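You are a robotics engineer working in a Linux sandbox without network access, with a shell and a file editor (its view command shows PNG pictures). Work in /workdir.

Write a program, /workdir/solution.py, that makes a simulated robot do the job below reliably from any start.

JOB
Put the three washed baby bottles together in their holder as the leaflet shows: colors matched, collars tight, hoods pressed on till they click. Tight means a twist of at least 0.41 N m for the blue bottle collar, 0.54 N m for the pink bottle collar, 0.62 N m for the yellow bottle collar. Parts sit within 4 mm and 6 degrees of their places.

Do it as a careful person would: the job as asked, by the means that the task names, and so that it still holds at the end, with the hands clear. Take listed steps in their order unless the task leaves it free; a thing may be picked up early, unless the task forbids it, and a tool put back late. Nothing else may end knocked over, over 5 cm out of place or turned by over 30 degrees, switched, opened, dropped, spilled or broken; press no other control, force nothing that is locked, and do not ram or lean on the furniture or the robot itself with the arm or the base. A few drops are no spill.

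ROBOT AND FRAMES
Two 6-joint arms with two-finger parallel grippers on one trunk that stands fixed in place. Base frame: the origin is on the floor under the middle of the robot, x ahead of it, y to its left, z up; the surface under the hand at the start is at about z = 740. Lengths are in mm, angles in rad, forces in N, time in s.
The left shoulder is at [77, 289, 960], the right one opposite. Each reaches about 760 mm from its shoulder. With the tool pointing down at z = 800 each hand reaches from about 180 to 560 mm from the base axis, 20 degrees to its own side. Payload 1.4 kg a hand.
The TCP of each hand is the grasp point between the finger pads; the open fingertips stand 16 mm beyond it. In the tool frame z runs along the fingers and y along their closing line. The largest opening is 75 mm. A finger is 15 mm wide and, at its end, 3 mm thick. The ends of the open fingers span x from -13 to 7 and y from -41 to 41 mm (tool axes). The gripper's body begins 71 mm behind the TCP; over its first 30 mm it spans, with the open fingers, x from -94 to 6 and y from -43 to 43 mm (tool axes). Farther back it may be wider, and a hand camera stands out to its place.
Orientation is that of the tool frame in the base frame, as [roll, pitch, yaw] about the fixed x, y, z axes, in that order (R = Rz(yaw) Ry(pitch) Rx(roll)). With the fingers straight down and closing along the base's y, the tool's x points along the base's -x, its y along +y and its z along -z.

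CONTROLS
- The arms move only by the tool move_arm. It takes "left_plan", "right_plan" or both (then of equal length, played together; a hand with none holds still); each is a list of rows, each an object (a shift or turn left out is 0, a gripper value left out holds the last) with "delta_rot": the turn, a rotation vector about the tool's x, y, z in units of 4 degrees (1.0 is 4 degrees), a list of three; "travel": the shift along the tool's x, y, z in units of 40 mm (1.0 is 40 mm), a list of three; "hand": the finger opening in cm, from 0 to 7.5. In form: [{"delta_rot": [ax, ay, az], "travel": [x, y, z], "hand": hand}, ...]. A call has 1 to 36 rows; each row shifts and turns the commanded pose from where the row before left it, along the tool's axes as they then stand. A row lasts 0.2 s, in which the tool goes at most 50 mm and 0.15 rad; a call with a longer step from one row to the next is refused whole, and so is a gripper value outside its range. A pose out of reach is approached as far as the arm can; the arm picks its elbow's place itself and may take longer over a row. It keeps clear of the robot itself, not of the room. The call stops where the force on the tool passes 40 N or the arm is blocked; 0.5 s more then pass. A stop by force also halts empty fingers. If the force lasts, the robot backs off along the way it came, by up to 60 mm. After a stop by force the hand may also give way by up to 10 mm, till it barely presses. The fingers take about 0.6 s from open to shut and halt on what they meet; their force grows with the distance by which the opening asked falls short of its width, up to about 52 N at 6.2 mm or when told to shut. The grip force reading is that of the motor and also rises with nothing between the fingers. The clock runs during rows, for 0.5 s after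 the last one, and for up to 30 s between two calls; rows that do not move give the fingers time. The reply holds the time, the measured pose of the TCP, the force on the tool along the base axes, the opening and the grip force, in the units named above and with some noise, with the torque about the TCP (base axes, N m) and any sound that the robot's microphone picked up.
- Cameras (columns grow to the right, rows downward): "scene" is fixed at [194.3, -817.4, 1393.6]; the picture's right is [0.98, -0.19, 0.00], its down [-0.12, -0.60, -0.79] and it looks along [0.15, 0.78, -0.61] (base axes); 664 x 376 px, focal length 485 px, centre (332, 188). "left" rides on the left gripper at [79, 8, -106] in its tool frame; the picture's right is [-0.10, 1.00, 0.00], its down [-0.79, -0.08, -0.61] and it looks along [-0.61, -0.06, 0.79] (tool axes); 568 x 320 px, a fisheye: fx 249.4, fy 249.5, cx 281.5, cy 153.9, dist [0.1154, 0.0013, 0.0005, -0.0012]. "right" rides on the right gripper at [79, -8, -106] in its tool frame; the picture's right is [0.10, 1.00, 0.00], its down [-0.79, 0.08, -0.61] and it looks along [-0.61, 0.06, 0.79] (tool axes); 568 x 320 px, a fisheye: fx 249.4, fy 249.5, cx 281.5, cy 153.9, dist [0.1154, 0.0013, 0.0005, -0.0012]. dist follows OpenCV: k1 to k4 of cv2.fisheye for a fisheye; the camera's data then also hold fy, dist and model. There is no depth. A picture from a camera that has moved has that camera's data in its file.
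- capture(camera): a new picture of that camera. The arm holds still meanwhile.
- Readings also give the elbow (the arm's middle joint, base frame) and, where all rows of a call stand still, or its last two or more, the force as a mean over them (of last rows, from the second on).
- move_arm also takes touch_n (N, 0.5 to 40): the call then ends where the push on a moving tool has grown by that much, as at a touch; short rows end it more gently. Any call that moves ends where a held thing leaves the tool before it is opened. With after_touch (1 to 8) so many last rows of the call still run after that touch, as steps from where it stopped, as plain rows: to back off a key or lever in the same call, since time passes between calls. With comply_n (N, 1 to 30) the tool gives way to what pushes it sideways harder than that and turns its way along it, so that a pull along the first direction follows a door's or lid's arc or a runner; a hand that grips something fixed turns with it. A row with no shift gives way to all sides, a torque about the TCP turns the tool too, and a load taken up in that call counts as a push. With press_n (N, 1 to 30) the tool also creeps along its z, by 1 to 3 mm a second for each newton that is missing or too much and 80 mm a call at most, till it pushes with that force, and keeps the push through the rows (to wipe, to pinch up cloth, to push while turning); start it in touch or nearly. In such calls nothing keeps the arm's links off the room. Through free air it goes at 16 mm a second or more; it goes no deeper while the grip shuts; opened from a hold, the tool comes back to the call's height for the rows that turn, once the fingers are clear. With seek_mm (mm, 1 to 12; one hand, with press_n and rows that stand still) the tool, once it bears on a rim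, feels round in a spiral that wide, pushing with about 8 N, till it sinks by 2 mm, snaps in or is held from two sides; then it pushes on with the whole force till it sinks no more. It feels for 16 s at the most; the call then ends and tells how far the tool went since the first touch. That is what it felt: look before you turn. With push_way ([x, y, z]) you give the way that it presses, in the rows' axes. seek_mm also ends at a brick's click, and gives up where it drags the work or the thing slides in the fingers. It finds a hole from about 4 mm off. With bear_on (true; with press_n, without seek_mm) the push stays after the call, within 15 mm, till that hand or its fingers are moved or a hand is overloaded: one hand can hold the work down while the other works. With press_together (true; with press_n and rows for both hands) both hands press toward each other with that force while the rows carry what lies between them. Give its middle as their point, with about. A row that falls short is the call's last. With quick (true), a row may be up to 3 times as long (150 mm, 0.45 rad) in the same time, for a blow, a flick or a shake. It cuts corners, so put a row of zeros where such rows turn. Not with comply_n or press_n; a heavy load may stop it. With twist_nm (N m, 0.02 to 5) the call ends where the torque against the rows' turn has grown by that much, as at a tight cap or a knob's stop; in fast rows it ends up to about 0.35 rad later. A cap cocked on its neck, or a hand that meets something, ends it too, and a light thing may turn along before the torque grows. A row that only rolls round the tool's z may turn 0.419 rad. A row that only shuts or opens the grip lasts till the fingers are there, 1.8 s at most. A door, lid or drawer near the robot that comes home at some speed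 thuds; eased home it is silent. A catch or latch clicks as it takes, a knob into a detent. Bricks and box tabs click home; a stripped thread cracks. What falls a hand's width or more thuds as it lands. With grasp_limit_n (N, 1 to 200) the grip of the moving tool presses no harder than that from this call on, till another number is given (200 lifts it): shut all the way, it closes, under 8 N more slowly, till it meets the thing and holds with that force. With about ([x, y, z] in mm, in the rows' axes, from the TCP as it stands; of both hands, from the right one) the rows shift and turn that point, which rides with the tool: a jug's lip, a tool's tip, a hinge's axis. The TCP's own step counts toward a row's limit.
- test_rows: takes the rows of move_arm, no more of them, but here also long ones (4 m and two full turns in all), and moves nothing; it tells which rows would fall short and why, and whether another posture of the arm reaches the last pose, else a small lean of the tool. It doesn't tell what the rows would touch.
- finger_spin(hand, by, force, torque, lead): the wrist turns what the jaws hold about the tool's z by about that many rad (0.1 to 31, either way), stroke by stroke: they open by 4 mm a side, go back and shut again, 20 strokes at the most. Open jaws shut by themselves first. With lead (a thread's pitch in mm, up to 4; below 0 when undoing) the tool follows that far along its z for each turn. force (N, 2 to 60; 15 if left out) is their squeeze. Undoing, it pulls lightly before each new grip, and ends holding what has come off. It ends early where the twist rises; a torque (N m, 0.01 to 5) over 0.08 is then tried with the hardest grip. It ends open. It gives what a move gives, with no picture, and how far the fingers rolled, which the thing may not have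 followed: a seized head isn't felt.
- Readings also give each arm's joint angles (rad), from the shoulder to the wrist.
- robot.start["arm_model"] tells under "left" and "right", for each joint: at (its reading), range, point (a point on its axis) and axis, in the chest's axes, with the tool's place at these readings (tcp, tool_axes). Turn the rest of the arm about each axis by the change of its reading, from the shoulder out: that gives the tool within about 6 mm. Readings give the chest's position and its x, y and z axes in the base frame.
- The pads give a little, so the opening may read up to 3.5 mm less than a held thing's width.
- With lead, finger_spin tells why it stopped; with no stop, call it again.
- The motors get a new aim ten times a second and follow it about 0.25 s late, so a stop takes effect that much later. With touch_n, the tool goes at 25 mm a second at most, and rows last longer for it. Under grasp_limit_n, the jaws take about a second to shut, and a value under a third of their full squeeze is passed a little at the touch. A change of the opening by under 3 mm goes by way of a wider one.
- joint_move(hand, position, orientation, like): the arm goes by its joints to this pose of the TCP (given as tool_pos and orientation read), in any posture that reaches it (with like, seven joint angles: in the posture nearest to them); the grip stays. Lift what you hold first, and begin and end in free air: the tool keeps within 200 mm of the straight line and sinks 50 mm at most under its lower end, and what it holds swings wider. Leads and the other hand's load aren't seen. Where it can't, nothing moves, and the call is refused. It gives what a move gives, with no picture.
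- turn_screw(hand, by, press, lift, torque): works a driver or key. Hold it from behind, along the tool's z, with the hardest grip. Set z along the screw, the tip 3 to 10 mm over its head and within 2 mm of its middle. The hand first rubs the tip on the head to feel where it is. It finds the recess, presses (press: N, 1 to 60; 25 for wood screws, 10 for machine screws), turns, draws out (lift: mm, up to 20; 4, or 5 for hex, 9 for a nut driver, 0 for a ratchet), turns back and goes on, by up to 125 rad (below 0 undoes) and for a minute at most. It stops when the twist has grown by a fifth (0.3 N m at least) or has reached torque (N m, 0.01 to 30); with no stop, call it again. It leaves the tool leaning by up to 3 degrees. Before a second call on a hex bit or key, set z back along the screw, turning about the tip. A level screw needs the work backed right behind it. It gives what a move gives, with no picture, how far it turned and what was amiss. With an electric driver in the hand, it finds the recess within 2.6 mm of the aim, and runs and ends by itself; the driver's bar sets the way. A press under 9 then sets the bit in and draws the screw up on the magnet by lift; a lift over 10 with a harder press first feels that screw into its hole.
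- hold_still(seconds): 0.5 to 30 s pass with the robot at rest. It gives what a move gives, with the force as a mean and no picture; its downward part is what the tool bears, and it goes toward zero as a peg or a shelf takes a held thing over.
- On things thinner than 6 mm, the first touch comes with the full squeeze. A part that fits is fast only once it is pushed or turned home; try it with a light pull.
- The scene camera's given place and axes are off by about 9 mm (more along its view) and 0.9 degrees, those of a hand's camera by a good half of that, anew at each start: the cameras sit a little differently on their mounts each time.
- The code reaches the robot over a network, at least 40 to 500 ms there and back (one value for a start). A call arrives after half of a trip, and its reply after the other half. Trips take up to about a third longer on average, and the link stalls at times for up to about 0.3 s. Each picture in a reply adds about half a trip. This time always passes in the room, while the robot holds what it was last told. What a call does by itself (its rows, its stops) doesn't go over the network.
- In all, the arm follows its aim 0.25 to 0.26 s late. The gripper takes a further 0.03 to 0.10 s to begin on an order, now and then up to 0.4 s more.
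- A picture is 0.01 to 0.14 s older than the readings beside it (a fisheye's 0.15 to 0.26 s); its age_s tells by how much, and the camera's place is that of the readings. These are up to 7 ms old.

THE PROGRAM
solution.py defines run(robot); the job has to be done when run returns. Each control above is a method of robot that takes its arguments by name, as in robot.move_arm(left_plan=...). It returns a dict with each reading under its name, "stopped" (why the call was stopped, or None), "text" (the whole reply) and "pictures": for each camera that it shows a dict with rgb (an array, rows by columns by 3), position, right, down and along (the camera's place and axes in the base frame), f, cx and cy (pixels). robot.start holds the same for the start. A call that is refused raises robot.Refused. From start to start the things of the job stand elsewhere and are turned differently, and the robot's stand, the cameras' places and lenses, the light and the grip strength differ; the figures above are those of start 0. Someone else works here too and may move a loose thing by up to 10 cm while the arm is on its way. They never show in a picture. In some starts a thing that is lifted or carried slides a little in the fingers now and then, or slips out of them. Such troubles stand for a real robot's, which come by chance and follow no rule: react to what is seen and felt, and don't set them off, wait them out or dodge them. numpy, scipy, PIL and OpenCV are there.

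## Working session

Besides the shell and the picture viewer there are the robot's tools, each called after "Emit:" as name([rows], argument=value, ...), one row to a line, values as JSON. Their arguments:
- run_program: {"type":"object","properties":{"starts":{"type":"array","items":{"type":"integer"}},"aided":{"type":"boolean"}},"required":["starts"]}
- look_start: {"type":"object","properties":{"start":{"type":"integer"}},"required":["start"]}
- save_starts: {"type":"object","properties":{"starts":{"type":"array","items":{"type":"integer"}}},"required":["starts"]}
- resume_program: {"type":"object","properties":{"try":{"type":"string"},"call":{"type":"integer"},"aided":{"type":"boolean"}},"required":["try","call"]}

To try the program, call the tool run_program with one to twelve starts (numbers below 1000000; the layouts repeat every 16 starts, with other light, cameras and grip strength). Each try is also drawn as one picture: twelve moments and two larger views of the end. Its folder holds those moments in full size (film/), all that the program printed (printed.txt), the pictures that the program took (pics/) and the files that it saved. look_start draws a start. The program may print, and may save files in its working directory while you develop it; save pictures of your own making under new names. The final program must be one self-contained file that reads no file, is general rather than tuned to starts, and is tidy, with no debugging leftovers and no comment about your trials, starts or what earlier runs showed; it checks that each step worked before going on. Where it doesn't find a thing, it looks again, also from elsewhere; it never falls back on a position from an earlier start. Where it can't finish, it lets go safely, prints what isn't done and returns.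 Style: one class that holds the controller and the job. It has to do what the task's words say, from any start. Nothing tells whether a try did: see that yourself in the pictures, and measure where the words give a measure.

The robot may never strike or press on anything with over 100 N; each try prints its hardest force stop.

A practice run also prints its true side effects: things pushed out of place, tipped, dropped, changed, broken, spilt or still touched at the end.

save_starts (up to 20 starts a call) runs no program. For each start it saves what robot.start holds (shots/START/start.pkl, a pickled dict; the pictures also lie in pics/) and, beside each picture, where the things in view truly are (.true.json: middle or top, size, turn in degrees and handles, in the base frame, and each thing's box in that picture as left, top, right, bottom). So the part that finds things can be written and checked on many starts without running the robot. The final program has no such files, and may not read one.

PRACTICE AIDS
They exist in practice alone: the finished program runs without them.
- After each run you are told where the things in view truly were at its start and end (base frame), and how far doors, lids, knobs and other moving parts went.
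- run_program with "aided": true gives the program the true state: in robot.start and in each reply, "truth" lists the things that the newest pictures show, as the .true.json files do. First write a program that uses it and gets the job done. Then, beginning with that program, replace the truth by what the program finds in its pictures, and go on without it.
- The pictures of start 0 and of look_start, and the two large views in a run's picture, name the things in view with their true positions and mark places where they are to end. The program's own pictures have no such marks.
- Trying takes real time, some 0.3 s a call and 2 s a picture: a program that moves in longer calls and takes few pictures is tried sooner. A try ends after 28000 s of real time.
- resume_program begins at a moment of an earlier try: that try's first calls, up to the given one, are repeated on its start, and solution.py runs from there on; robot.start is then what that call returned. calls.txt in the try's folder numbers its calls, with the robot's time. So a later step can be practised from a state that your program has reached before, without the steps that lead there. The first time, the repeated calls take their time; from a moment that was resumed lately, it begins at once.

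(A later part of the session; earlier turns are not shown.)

```bash
cd /workdir; sed -n 1,560p src/main.py
```

```text
"""Puts three baby bottles together in their holder, guided by the two hand cameras.

Lengths are in mm and angles in rad. A pose is a 4 x 4 matrix in the table's frame; a part's pose
has its origin at the middle of its foot and its z along the part's axis.
"""
from collections import Counter, namedtuple
from contextlib import suppress
from itertools import combinations, cycle, product
from types import SimpleNamespace

import cv2
import numpy as np
from numpy.linalg import inv, norm
from scipy.ndimage import gaussian_filter1d
from scipy.spatial.transform import Rotation

HANDS = ("left", "right")
SIDE = {"left": 1, "right": -1}
OTHER = {"left": "right", "right": "left"}
JOINTS = [0, 1, 3, 4, 5, 6]
EX, EY, EZ = np.eye(3)
TABLE = 740.0

# Per joint: N m for each rad that it trails its command; how far it trails by friction, how much
# more for each N m that it bears, and how far that load pulls it down.
STIFFNESS = np.array([80.0, 80, 80, 10, 10, 10])
FRICTION = np.array([4, 3.1, 6.8, 7.1, 6.2, 5.9]) / 1000
FRICTION_BY_LOAD = np.array([0, 1.37, 0.43, 0, 6.8, 0]) / 1000
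DROOP = np.array([0, 0.38, 0.25, 0.85, 2.6, 0]) / 1000
GEAR_PLAY = 0.003
STRAIGHT_ELBOW = 0.24
LINK_WEIGHTS = np.array([0.0, 12, 9, 4.5, 4, 6])

# An arm's errors: shift and turn of its base; per joint an offset, a sag per N m and the play of
# its gear; shift and turn of the camera on its mount. Expected values and their spreads.
ERROR_MEAN = np.r_[np.zeros(12), np.radians([0, 0.05, 0.04, 0.5, 1, 0, -0.15, -0.03, 0, 0, -0.07, -0.04]),
                   np.zeros(6)]
ERROR_SPREAD = np.r_[15, 10, 8, np.radians([0.7, 1, 0.5, 0.3, 0.6, 0.6, 3, 1.5, 3]),
                     np.radians([0.001, 0.03, 0.03, 0.4, 0.5, 0.3, 0.05, 0.04, 0.03, 0.04, 0.05, 0.05]),
                     5, 5, 5, np.radians([0.4, 0.4, 0.4])]
HOME_ERROR = np.array([2.0, 8, 3])
JITTER = np.radians([0.05, 0.02, 0.02, 0.035, 0.04, 0.04])

# Where the right hand looks from (x, y, z, heading, tilt, lean to the side); the left mirrors it.
SURVEY = [(300, -330, 940, -0.3, -0.25, 0), (430, -280, 930, -0.8, 0.3, 0.2), (570, -340, 925, -0.1, 0.55, 0),
          (500, -400, 930, 1.1, 0.45, 0), (480, -220, 930, 1.5, 0.35, -0.2), (590, -170, 925, 0.3, 0.7, 0),
          (450, -120, 930, 0.1, 0.2, 0.25), (310, -130, 950, 1.0, 0.0, 0), (340, -200, 980, 0.0, -0.05, -0.2),
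          (320, -400, 980, 0.7, 0.3, 0)]

# Half sections of the round parts: radius, height, and whether that corner shows as a line.
PROFILES = {
    "cup": [(0, 0, 0), (30, 0, 0), (31.4, 35.6, 1), (26.7, 34, 1), (27, 6, 0), (0, 6, 0)],
    "bottle": [(0, 0, 0), (25.5, 0, 0), (26, 55, 1), (26, 72, 1), (26, 77, 0), (21.8, 84.3, 0), (17.4, 93, 0),
               (17.4, 104.6, 1), (15.6, 104.6, 1), (15, 93, 0), (0, 93, 0)],
    "vent": [(0, 0, 0), (3.7, 0, 0), (3.7, 62, 0), (17, 62, 0), (17, 65, 1), (8.5, 65, 0), (8.5, 75, 1), (0, 75, 0)],
    "nipple": [(0, 0, 0), (17.1, 0, 0), (17.3, 2, 0), (13.6, 3, 0), (14, 12, 0), (11.7, 18, 0), (4.2, 24, 0),
               (5.2, 27, 0), (5.4, 31.7, 0), (4.1, 36, 0), (0, 37, 0)],
    "collar": [(20, 0, 0), (24.5, 0, 0), (24.7, 13, 1), (21, 13, 0), (21.5, 19.7, 1), (14, 19.7, 1), (14.5, 18.5, 0),
               (20, 18, 0)],
    "hood": [(0, 0, 0), (24.4, 0, 0), (24.6, 23, 0), (21.8, 39.3, 0), (15.4, 45.1, 0), (8.2, 47.4, 0), (0, 48, 0)],
}
CUP_PITCH = 88.0

# Convex bodies of a hand in the tool's frame as rows (a, b, c, d) of a x + b y + c z <= d; the
# finger is the one on the +y side, with the gripper shut.
FINGER_PLANES = np.array([[0, -1, 0, 0], [0, 0.96, 0.28, 7.4], [1, 0, 0, 8], [-0.81, 0, 0.58, 15.8],
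                          [0, 0, 1, 15], [0, 0, -1, 75]])
BODY_PLANES = np.array([[1, 0, 0, 8], [-1, 0, 0, 90], [0, 1, 0, 50], [0, -1, 0, 50], [0, 0, 1, -62],
                        [0, 0, -1, 220]])

# Brightness and two colour contrasts from red, green and blue.
OPPONENTS = np.float32([[1 / 3, 1.2, 0.7], [1 / 3, -1.2, 0.7], [1 / 3, 0, -1.4]])

COLOURS = ("blue", "pink", "yellow")
HUES = {"blue": (215, 16), "pink": (337, 24), "yellow": (48, 10), "amber": (39, 6), "green": (152, 18)}

WANTED = ([(kind, colour) for kind in ("bottle", "collar", "hood") for colour in COLOURS]
          + 3 * [("vent", "green"), ("nipple", "amber")])

# Per kind: points of its surface (radius toward the eye, height, 1 where it has the part's colour);
# the least and the usual saturation; how well its outline usually matches; its foot over the table.
SPOTS = {"bottle": [(26, 63, 1), (26, 40, 0), (20, 87, 0)], "collar": [(23, 10, 1), (-18, 19, 1), (0, 45, 0)],
         "hood": [(24, 12, 1), (22, 30, 1), (0, 38, 1)], "nipple": [(12, 8, 1), (0, 14, 1), (0, 55, 0)],
         "vent": [(5, 71, 1), (12, 65, 1)]}
SATURATION = {"bottle": (0.22, 0.42), "collar": (0.22, 0.42), "hood": (0.1, 0.23), "nipple": (0.38, 0.54),
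              "vent": (0.22, 0.42)}
USUAL_MATCH = {"bottle": 0.62, "collar": 0.85, "hood": 0.85, "nipple": 0.7, "vent": 0.55, "cup": 0.7}
STAND = {"vent": 12.0}
WORK_AREA = np.array([[150.0, -540], [820, 480]])

# Height of a part's foot over that of its cup or bottle: clear of all below it, the most at which
# it can be in, where it comes to rest, and home.
HEIGHTS = {"bottle": (36, 10, 6, 6), "vent": (105, 46, 43, 43), "nipple": (118, 112, 108, 108),
           "collar": (145, 102.5, 100, 94), "hood": (145, 111.7, 110.5, 108)}

# The way in, as offset along the hand's heading, height and tilt. A cap is hooked over what it
# covers with its near side low, drawn against it and then levelled, which centres it.
WAYS_IN = {"bottle": [(-1, 41, 0), (-1, 22, 0), (-0.5, 4.5, 0)],
           "vent": [(-1, 54, 0), (-1, 46, 0), (-0.5, 42, 0)],
           "nipple": [(-4.5, 124, 0.2), (-4.5, 116, 0.2), (3, 114, 0.2), (1, 110, 0), (-0.7, 107, 0)],
           "collar": [(-4, 116, 0.17), (-4, 108, 0.17), (3, 102.5, 0.17), (1.5, 101, 0), (-0.7, 99, 0)],
           "hood": [(-4.5, 121, 0.19), (-4.5, 112.5, 0.19), (3, 111.5, 0.19), (1.5, 110.5, 0), (-0.7, 109.5, 0)]}
TIGHT = {"blue": 0.41, "pink": 0.54, "yellow": 0.62}

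# Per grasp: the fingers' lowest corner over the part's foot, how far beyond the TCP the part's axis
# passes, the opening to approach with, and the width when held.
GRASPS = {"bottle": (50.0, 0.0, 70.0, 51.0), "vent": (69.0, 9.0, 40.0, 16.3), "nipple": (7.5, 7.0, 50.0, 26.2),
          "teat": (24.5, 9.0, 40.0, 9.3), "collar": (2.5, 7.0, 68.0, 48.5), "hood": (5.0, 5.0, 68.0, 47.9)}
TILTS = (0.35, 0.5, 0.65, 0.78, 0.86, 0.94, 1.05, 1.17)
SWINGS = np.linspace(-1.54, 1.54, 23)

# Balls that fill a hand with its gripper shut (x, y, z, radius); the fingers' are on the +y side.
FINGER_BALLS = np.array([(-4, 1.5, 13, 2), (4, 1.5, 13, 2), (-15, 4, -2, 4), (3, 4, -2, 4), (-25, 6.5, -20, 6.5),
                         (1, 6.5, -20, 6.5), (-47, 11, -50, 11), (-24, 11, -50, 11), (-3, 11, -50, 11),
                         (-78, 12, -66, 12), (-42, 12, -66, 12), (-6, 12, -66, 12)])
BODY_BALLS = np.array([(x, y, -79, 12) for x in (-77, -41, -5) for y in (-37, 0, 37)]
                      + [(-43, 0, z, 34) for z in (-115, -155, -195, -235)]
                      + [(20, 0, -120, 10), (55, 0, -120, 10), (88, 0, -117, 21)])

# Half length, half width and height of the things that are not round.
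BLOCKS = {"holder": (128.0, 40.0, 8.0), "rack": (85.0, 32.0, 74.0)}
ROBOT_STAND = [[-50, 0, 0, 200, 600, 0, 925], [-50, 0, 0, 222, 420, 0, 848]]
CRUISE = 865.0
PARKING = (283.0, 418.0, 1000.0)
TWIST_PLACE = np.array([370.0, 0, 888])
OUT_OF_REACH = -1.05
MOST_MISHAPS = 20

Way = namedtuple("Way", "hand tilt grasp")


def unit(v):
    v = np.asarray(v, float)
    return v / (norm(v, axis=-1, keepdims=True) + 1e-12)


def rot(vector):
    return Rotation.from_rotvec(vector).as_matrix()


def rotvec(matrix):
    return Rotation.from_matrix(matrix).as_rotvec()


def frame(axes, origin):
    pose = np.eye(4)
    pose[:3, :3], pose[:3, 3] = axes, origin
    return pose


def apply(pose, points):
    return np.asarray(points, float) @ pose[:3, :3].T + pose[:3, 3]


def shifted(pose, by):
    return frame(pose[:3, :3], pose[:3, 3] + by)


def turned(pose, vector, about):
    axes = rot(vector)
    return frame(axes, about - axes @ about) @ pose


def hand_pose(position, heading, tilt):
    """Fingers down, closing line level, the tips leaning by tilt toward heading."""
    return frame(rot(heading * EZ) @ rot(-tilt * EY) @ np.diag([-1.0, 1, -1]), position)


def blend(a, b, share):
    return frame(rot(share * rotvec(b[:3, :3] @ a[:3, :3].T)) @ a[:3, :3], (a + share * (b - a))[:3, 3])


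def between(a, b, step, turn):
    """Poses after a, up to and including b, that start and end gently."""
    count = np.ceil(1.3 * max(norm((b - a)[:3, 3]) / step, norm(rotvec(b[:3, :3] @ a[:3, :3].T)) / turn, 0.1))
    even = np.arange(1, count + 1) / count
    return [blend(a, b, share) for share in even - 0.1 * np.sin(2 * np.pi * even)]


def nudge(twist):
    return frame(rot(twist[3:]), twist[:3])


def displaced(pose, twist):
    """The pose shifted, and turned about its own origin, along the axes that it is given in."""
    return frame(rot(twist[3:]) @ pose[:3, :3], pose[:3, 3] + twist[:3])


def leaning(a, b):
    """The least turn that takes direction a to direction b."""
    return unit(np.cross(a, b)) * np.arctan2(norm(np.cross(a, b)), a @ b)


def raised(pose, height):
    return shifted(pose, height * EZ)


def carry(lever):
    """Maps a body's small shift and turn at one point to those at a point that lies lever farther."""
    matrix = np.eye(6)
    matrix[:3, 3:] = np.cross(np.eye(3), lever).T
    return matrix


def both(axes):
    return np.kron(np.eye(2), axes)


class Unfinished(Exception):
    """A step of the job that could not be done."""


class Mishap(Exception):
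    """Something went otherwise than planned; the step is worth another try."""


class Thing(SimpleNamespace):
    """A record that equals only itself."""
    __eq__, __ne__, __hash__ = object.__eq__, object.__ne__, object.__hash__


class BottleAssembler:
    """Controller and job. One Kalman filter holds the arms' errors and the poses of all parts."""

    def __init__(self, robot):
        self.robot = robot
        self.reading = robot.start
        self.mean, self.cov = np.zeros(0), np.zeros((0, 0))
        self.arms = {hand: self.make_arm(hand) for hand in HANDS}
        self.jitters = cycle([self.add_unknowns(np.zeros(6), JITTER) for _ in range(2 * len(SURVEY) + 4)])
        self.shapes = {kind: self.make_shape(kind) for kind in PROFILES}
        self.parts, self.stands, self.surroundings, self.lost = [], [], [], []
        self.wanted, self.cups = Counter(WANTED), {}
        self.holder = self.rack = self.ground = self.doubt = None
        self.shaken = self.cleared = self.checked = False
        self.clicks = 0

    # ---------------------------------------------------------------- filter

    def add_unknowns(self, mean, spread):
        size = len(self.mean)
        self.mean = np.r_[self.mean, mean]
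        self.cov = np.pad(self.cov, (0, len(mean)))
        self.cov[size:, size:] = np.diag(np.square(spread))
        return np.arange(size, len(self.mean))

    def forget(self, unknowns, spread):
        self.cov[unknowns], self.cov[:, unknowns], self.mean[unknowns] = 0, 0, 0
        self.cov[unknowns, unknowns] = np.square(spread)

    def learn(self, slope, surprise, noise):
        """Takes in a measurement that exceeds its prediction by surprise."""
        shared = self.cov @ slope.T
        gain = shared @ inv(slope @ shared + noise)
        self.mean = self.mean + gain @ surprise
        self.cov = self.cov - gain @ shared.T
        self.cov = (self.cov + self.cov.T) / 2

    # ---------------------------------------------------------------- kinematics

    def make_arm(self, hand):
        """The arm's geometry with all joints at zero, and its state."""
        model, chest = self.reading["arm_model"][hand], np.array(self.reading["chest position"])
        pose, points, axes = np.eye(4), [], []
        for j in JOINTS:
            points.append(apply(pose, chest + model["point"][j]))
            axes.append(np.round(pose[:3, :3] @ model["axis"][j]))
            pose = pose @ turned(np.eye(4), -model["at"][j] * unit(model["axis"][j]), chest + model["point"][j])
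        zero = pose @ frame(np.transpose(model["tool_axes"]), chest + model["tcp"])
        zero[:3, :3] = np.round(zero[:3, :3])
        points = np.array(points)
        points[:, 1] = points[0, 1]
        points[4] = points[5] = points[3] + (zero[2, 3] - points[3, 2]) * EZ
        arm = Thing(
            name=hand, side=SIDE[hand], points=points, axes=np.array(axes), zero=zero,
            limits=np.array(model["range"])[JOINTS], wrist=apply(inv(zero), points[5]),
            errors=self.add_unknowns(ERROR_MEAN, ERROR_SPREAD), jitter=self.add_unknowns(np.zeros(6), JITTER),
            play=np.zeros(6), parked=False, gripped=None, opening=75.0, way=None, calls=0)
        arm.aim = self.read_pose(hand)
        arm.q = self.joints(arm, arm.aim)
        arm.mount = inv(arm.aim) @ self.read_camera(self.reading["pictures"][hand])
        tool, slope = self.true_tool(self.posture(arm))
        self.learn(slope[:3], (arm.aim - tool)[:3, 3], np.diag(np.square(HOME_ERROR)))
        return arm

    @staticmethod
    def chain(arm, q):
        """The tool's pose at joint angles q, and a point and the direction of each joint's axis."""
        axes, origin, points, lines = np.eye(3), np.zeros(3), [], []
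        for point, line, turn in zip(arm.points, arm.axes, rot(arm.axes * q[:, None])):
            points.append(origin + axes @ point)
            lines.append(axes @ line)
            axes = axes @ turn
            origin = points[-1] - axes @ point
        return frame(axes, origin) @ arm.zero, np.array(points), np.array(lines)

    @staticmethod
    def joints(arm, pose):
        """Joint angles that give the pose, elbow up; the arm is straight where the pose is too far."""
        wrist = apply(pose, arm.wrist) - arm.points[0]
        heading = np.arctan2(wrist[1], wrist[0])
        out = np.array([np.cos(heading), np.sin(heading), 0])
        x, z = pose[:3, 0], pose[:3, 2]
        pitch = np.arctan2(z @ out, z[2]) % (2 * np.pi)
        swing = np.arccos(np.clip(-arm.side * (z[1] * out[0] - z[0] * out[1]), -1, 1))
        level = out * np.cos(pitch) - EZ * np.sin(pitch)
        roll = arm.side * np.arctan2(pose[:3, 1] @ level, x @ level)
        shoulder, upper, fore, last = (complex(d[2], d[0]) for d in np.diff(arm.points[:5], axis=0))
        span = complex(wrist[2], wrist @ out) - shoulder - last * np.exp(1j * pitch)
        cosine = (abs(span) ** 2 - abs(upper) ** 2 - abs(fore) ** 2) / (2 * abs(upper) * abs(fore))
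        elbow = np.arccos(np.clip(cosine, -1, 1)) - np.angle(fore / upper)
        lift = np.angle(span / (upper + fore * np.exp(1j * elbow)))
        return np.array([-arm.side * heading, lift, elbow, pitch - lift - elbow, swing, roll])

    def loads(self, arm, q):
        """Roughly the torque of the arm's own weight on each joint, in N m."""
        tool, points, lines = self.chain(arm, q)
        centres = np.vstack([(points[:4] + points[1:5]) / 2, points[5], apply(tool, [-43, 0, -90])])
        weights = LINK_WEIGHTS[:, None]
        levers = np.cumsum((centres * weights)[::-1], 0)[::-1] - np.cumsum(weights[::-1], 0)[::-1] * points
        return (levers[:, 0] * lines[:, 1] - levers[:, 1] * lines[:, 0]) / 1000

    def base(self, arm):
        error = self.mean[arm.errors]
        return shifted(turned(np.eye(4), error[3:6], arm.points[0]), error[:3])

    def joint_errors(self, arm, loads, play, jitter):
        offset, sag, gear = self.mean[arm.errors[6:24]].reshape(3, 6)
        return offset + sag * loads + gear * play + self.mean[jitter]

    def posture(self, arm, q=None):
        q = arm.q if q is None else q
        return SimpleNamespace(arm=arm, q=q, loads=self.loads(arm, q), play=arm.play, jitter=arm.jitter)

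    def true_tool(self, posture):
        """Where the tool truly is in a posture, and how its shift and turn depend on the unknowns."""
        arm, base = posture.arm, self.base(posture.arm)
        tool, points, lines = self.chain(
            arm, posture.q + self.joint_errors(arm, posture.loads, posture.play, posture.jitter))
        by_joint = both(base[:3, :3]) @ np.vstack([np.cross(lines, tool[:3, 3] - points).T, lines.T])
        tool = base @ tool
        slope = np.zeros((6, len(self.mean)))
        slope[:, arm.errors[:24]] = np.hstack([
            carry(tool[:3, 3] - arm.points[0]), by_joint, by_joint * posture.loads, by_joint * posture.play])
        slope[:, posture.jitter] = by_joint
        return tool, slope

    def true_camera(self, posture):
        arm = posture.arm
        tool, slope = self.true_tool(posture)
        camera = tool @ arm.mount @ nudge(self.mean[arm.errors[24:]])
        slope = carry(camera[:3, 3] - tool[:3, 3]) @ slope
        slope[:, arm.errors[24:]] = both(camera[:3, :3])
        return camera, slope

    def tool(self, arm):
        return self.true_tool(self.posture(arm))[0]

    def solve(self, arm, goal):
        """The joint readings, gear play aside, at which the tool truly is at goal."""
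        q = self.joints(arm, inv(self.base(arm)) @ goal)
        return q - self.joint_errors(arm, self.loads(arm, q - self.mean[arm.errors[6:12]]), 0, arm.jitter)

    def leeway(self, arm, goal):
        """How far the joints stay from their limits, the elbow from being straight and the hand from the shoulder."""
        q = np.array([self.joints(arm, inv(self.base(arm)) @ goal) - self.mean[arm.errors[6:12]],
                      self.joints(arm, goal)])
        shoulder = apply(inv(goal), arm.points[0] + 30 * EZ)
        room = min((norm(shoulder - BODY_BALLS[:, :3], axis=1) - BODY_BALLS[:, 3]).min(), norm(shoulder) - 45)
        return min((q - arm.limits[:, 0]).min(), (arm.limits[:, 1] - q).min(),
                   (q[:, 2].min() - STRAIGHT_ELBOW - 0.17) / 2.4, (room - 85) / 300)

    # ---------------------------------------------------------------- motion

    def read(self, arm, name):
        return np.array(self.reading[f"{arm.name}_{name}"])

    def read_pose(self, hand):
        axes = Rotation.from_euler("xyz", self.reading[f"{hand}_orientation"]).as_matrix()
        return frame(axes, self.reading[f"{hand}_tool_pos"])

    def listen(self, reply):
        self.clicks += any(sound in str(reply.get("heard")) for sound in ("snap", "click"))
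        return reply

    def take_reading(self, reply):
        self.reading = self.listen(reply)
        for arm in self.arms.values():
            q = self.joints(arm, self.read_pose(arm.name))
            arm.play = np.clip(arm.play + (q - arm.q) / GEAR_PLAY, -1, 1)
            arm.q = q

    def rows_to(self, arm, steps):
        """The rows that lead through commanded poses; a number among them sets the opening."""
        rows = []
        for step in steps:
            if np.isscalar(step):
                rows.append({"hand": step / 10})
                continue
            shift, spin = step[:3, 3] - arm.aim[:3, 3], rotvec(arm.aim[:3, :3].T @ step[:3, :3])
            count = int(max(norm(shift) / 49, norm(spin) / 0.148)) + 1
            for i in range(count):
                axes = arm.aim[:3, :3] @ rot(spin * i / count)
                rows.append({"travel": (shift @ axes / count / 40).tolist(),
                             "delta_rot": (np.degrees(spin) / count / 4).tolist()})
            arm.aim = step
        return rows

    def send(self, aims):
        """Plays a list of commanded poses and openings for each hand."""
        plans = {hand: self.rows_to(self.arms[hand], steps) for hand, steps in aims.items()}
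        length = max(map(len, plans.values()))
        for hand in plans:
            self.arms[hand].calls += 1
        for first in range(0, length, 36):
            self.take_reading(self.robot.move_arm(**{
                f"{hand}_plan": (rows + [{"travel": [0, 0, 0]}] * (length - len(rows)))[first:first + 36]
                for hand, rows in plans.items()}))
            trouble = self.reading["stopped"] or next((key for key in self.reading if "out of reach" in key), None)
            if trouble:
                for hand in plans:
                    self.arms[hand].aim = self.read_pose(hand)
                    self.start_afresh(self.arms[hand])
                raise Mishap(trouble.split(";")[0])

    def start_afresh(self, arm):
        """Commands the hand to stay where it is; rows only add to the commanded pose, which drifts with each call."""
        aim = self.slack(arm)
        with suppress(self.robot.Refused):
            self.take_reading(self.robot.joint_move(
                hand=arm.name, position=aim[:3, 3].tolist(), like=self.read(arm, "joint angles").tolist(),
                orientation=Rotation.from_matrix(aim[:3, :3]).as_euler("xyz").tolist()))
            arm.aim, arm.calls = aim, 0

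    def command(self, arm, q, way=0, strain=0):
        """The commanded pose that holds the joints at q, or brings them there from the given way."""
        loads = self.loads(arm, q)
        q = q + way * (FRICTION + FRICTION_BY_LOAD * abs(loads)) - DROOP * loads + strain
        return self.chain(arm, np.r_[q[:2], max(q[2], STRAIGHT_ELBOW + 0.14), q[3:]])[0]

    def aims_along(self, arm, stations):
        """Commanded poses that take the tool through true poses in spite of friction and gear play."""
        gear = self.mean[arm.errors[18:24]]
        links, way, aims = arm.q + gear * arm.play, np.zeros(6), []
        for pose, push in stations:
            change = self.solve(arm, pose) - links
            tool, points, lines = self.chain(arm, links)
            by_joint = np.cross(lines, tool[:3, 3] - points).T
            idle = change * (abs(change) < [0, 0, 0, 0.005, 0.005, 0.005])
            change += np.r_[np.linalg.solve(by_joint[:, :3], by_joint @ idle), 0, 0, 0] - idle
            moves = abs(change) > 0.0005
            links, way = links + change * moves, np.where(moves, np.sign(change), way)
            aims.append(self.command(arm, links - gear * np.where(way, way, arm.play), way,
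                                     -push * by_joint[2] / 1000 / STIFFNESS))
        return aims

    def paced(self, arm, path):
        """The path after its first pose, slowed where the links would not keep up with the motors."""
        offsets = [self.joints(arm, pose) - self.solve(arm, pose) for pose in path]
        counts = np.minimum(abs(np.diff(offsets, axis=0)).max(1) // 0.012 + 1, 12)
        return [blend(a, b, share) for a, b, count in zip(path, path[1:], counts)
                for share in np.arange(1, count + 1) / count]

    def stations(self, arm, stages, step, turn):
        """A true pose and a downward push for each row; a stage is a pose, or a number that sets the push."""
        pose, push, rows = self.tool(arm), 0.0, []
        for stage in stages:
            if np.isscalar(stage):
                ramp = np.linspace(push, stage, int(abs(stage - push) / 5) + 2)
                rows, push = rows + [(pose, each) for each in np.r_[push, ramp]], stage
            else:
                leg = self.paced(arm, [pose] + between(pose, stage, step, turn))
                rows, pose = rows + [(each, push) for each in leg], stage
        return rows

    def move_hands(self, goals, step=40.0, turn=0.13, opening=None):
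        """Takes each hand through its stages, after setting the opening if one is given."""
        aims, endings = {}, {}
        for hand, stages in goals.items():
            arm = self.arms[hand]
            stations = self.stations(arm, stages, step, turn)
            steps = self.aims_along(arm, stations)
            aims[hand] = [self.slack(arm), opening] * (opening is not None) + steps + steps[-1:] * (2 + (step > 20))
            endings[hand] = self.solve(arm, stations[-1][0]) - self.solve(arm, stations[-3:][0][0])
        self.send(aims)
        for hand, last in endings.items():
            self.arms[hand].play = np.where(abs(last) > 0.01, np.sign(last), self.arms[hand].play)

    def move(self, arm, *stages, **manner):
        self.move_hands({arm.name: stages}, **manner)

    def settle(self, arm, goal):
        for _ in range(2):
            if norm((self.tool(arm) - goal)[:3, 3] * [1, 1, 0.8]) > 1.9:
                self.move(arm, goal, step=6)

    def slack(self, arm):
        """The commanded pose at which the hand stays where it is and presses on nothing."""
        return self.command(arm, arm.q)

    def grip(self, arm, opening):
        self.send({arm.name: [self.slack(arm), opening]})
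        return float(self.read(arm, "gripper_width"))

    def let_go(self, arm):
        arm.gripped = None
        self.send({arm.name: [self.slack(arm)] * 3 + [arm.opening]})
    # ---------------------------------------------------------------- pictures

    @staticmethod
    def read_camera(picture):
        u, _, vt = np.linalg.svd(np.transpose([picture["right"], picture["down"], picture["along"]]))
        return frame(u @ vt, picture["position"])

    def look(self, arm, unsteady=1):
        """A new picture from the hand's camera, with the postures of both arms; a hand in touch is less steady."""
        picture = self.listen(self.robot.capture(camera=arm.name))["pictures"][arm.name]
        arm.jitter = next(self.jitters)
        self.forget(arm.jitter, unsteady * JITTER)
        postures = {hand: self.posture(each) for hand, each in self.arms.items()}
        postures[arm.name] = self.posture(arm, self.joints(arm, self.read_camera(picture) @ inv(arm.mount)))
        image = np.ascontiguousarray(picture["rgb"], np.float32) / 255
        return SimpleNamespace(
            postures=postures, posture=postures[arm.name], image=image, grain=self.grain(image),
            openings={hand: float(self.read(each, "gripper_width")) for hand, each in self.arms.items()},
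            focal=np.array([picture["f"], picture["fy"]]), centre=np.array([picture["cx"], picture["cy"]]),
            bend=np.r_[picture["dist"][::-1], 1])

    @staticmethod
    def grain(image):
        """The edges' direction at each pixel, as cosine and sine of twice its angle; 0 where there is none."""
        tone = cv2.GaussianBlur(np.sqrt(image), (0, 0), 0.7) @ OPPONENTS
        dx, dy = (cv2.Sobel(tone, -1, *order, scale=1 / 8) for order in ((1, 0), (0, 1)))
        xx, yy, xy = (cv2.GaussianBlur(each.sum(2), (0, 0), 0.7) for each in (dx * dx, dy * dy, dx * dy))
        return np.dstack([xx - yy, 2 * xy]) / (xx + yy + np.float32(0.012 ** 2))[..., None]

    def camera(self, view):
        return self.true_camera(view.posture)[0]

    @staticmethod
    def project(view, camera, points):
        local = (points - camera[:3, 3]) @ camera[:3, :3]
        radius = np.hypot(local[..., 0], local[..., 1]) + 1e-9
        angle = np.minimum(np.arctan2(radius, local[..., 2]), 1.6)
        return view.centre + view.focal * local[..., :2] * (angle * np.polyval(view.bend, angle ** 2) / radius)[..., None]

    @staticmethod
    def rays(view, pixels):
        """Directions of pixels in the camera's frame."""
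        flat = (pixels - view.centre) / view.focal
        angles = np.linspace(0, 1.5, 400)
        angle = np.interp(norm(flat, axis=-1), angles * np.polyval(view.bend, angles ** 2), angles)[..., None]
        return np.concatenate([unit(flat) * np.sin(angle), np.cos(angle)], -1)

    @staticmethod
    def sample(image, pixels):
        pixels = np.asarray(pixels, np.float32)
        return cv2.remap(image, pixels[..., 0], pixels[..., 1], cv2.INTER_LINEAR, borderMode=cv2.BORDER_REPLICATE)

    @staticmethod
```

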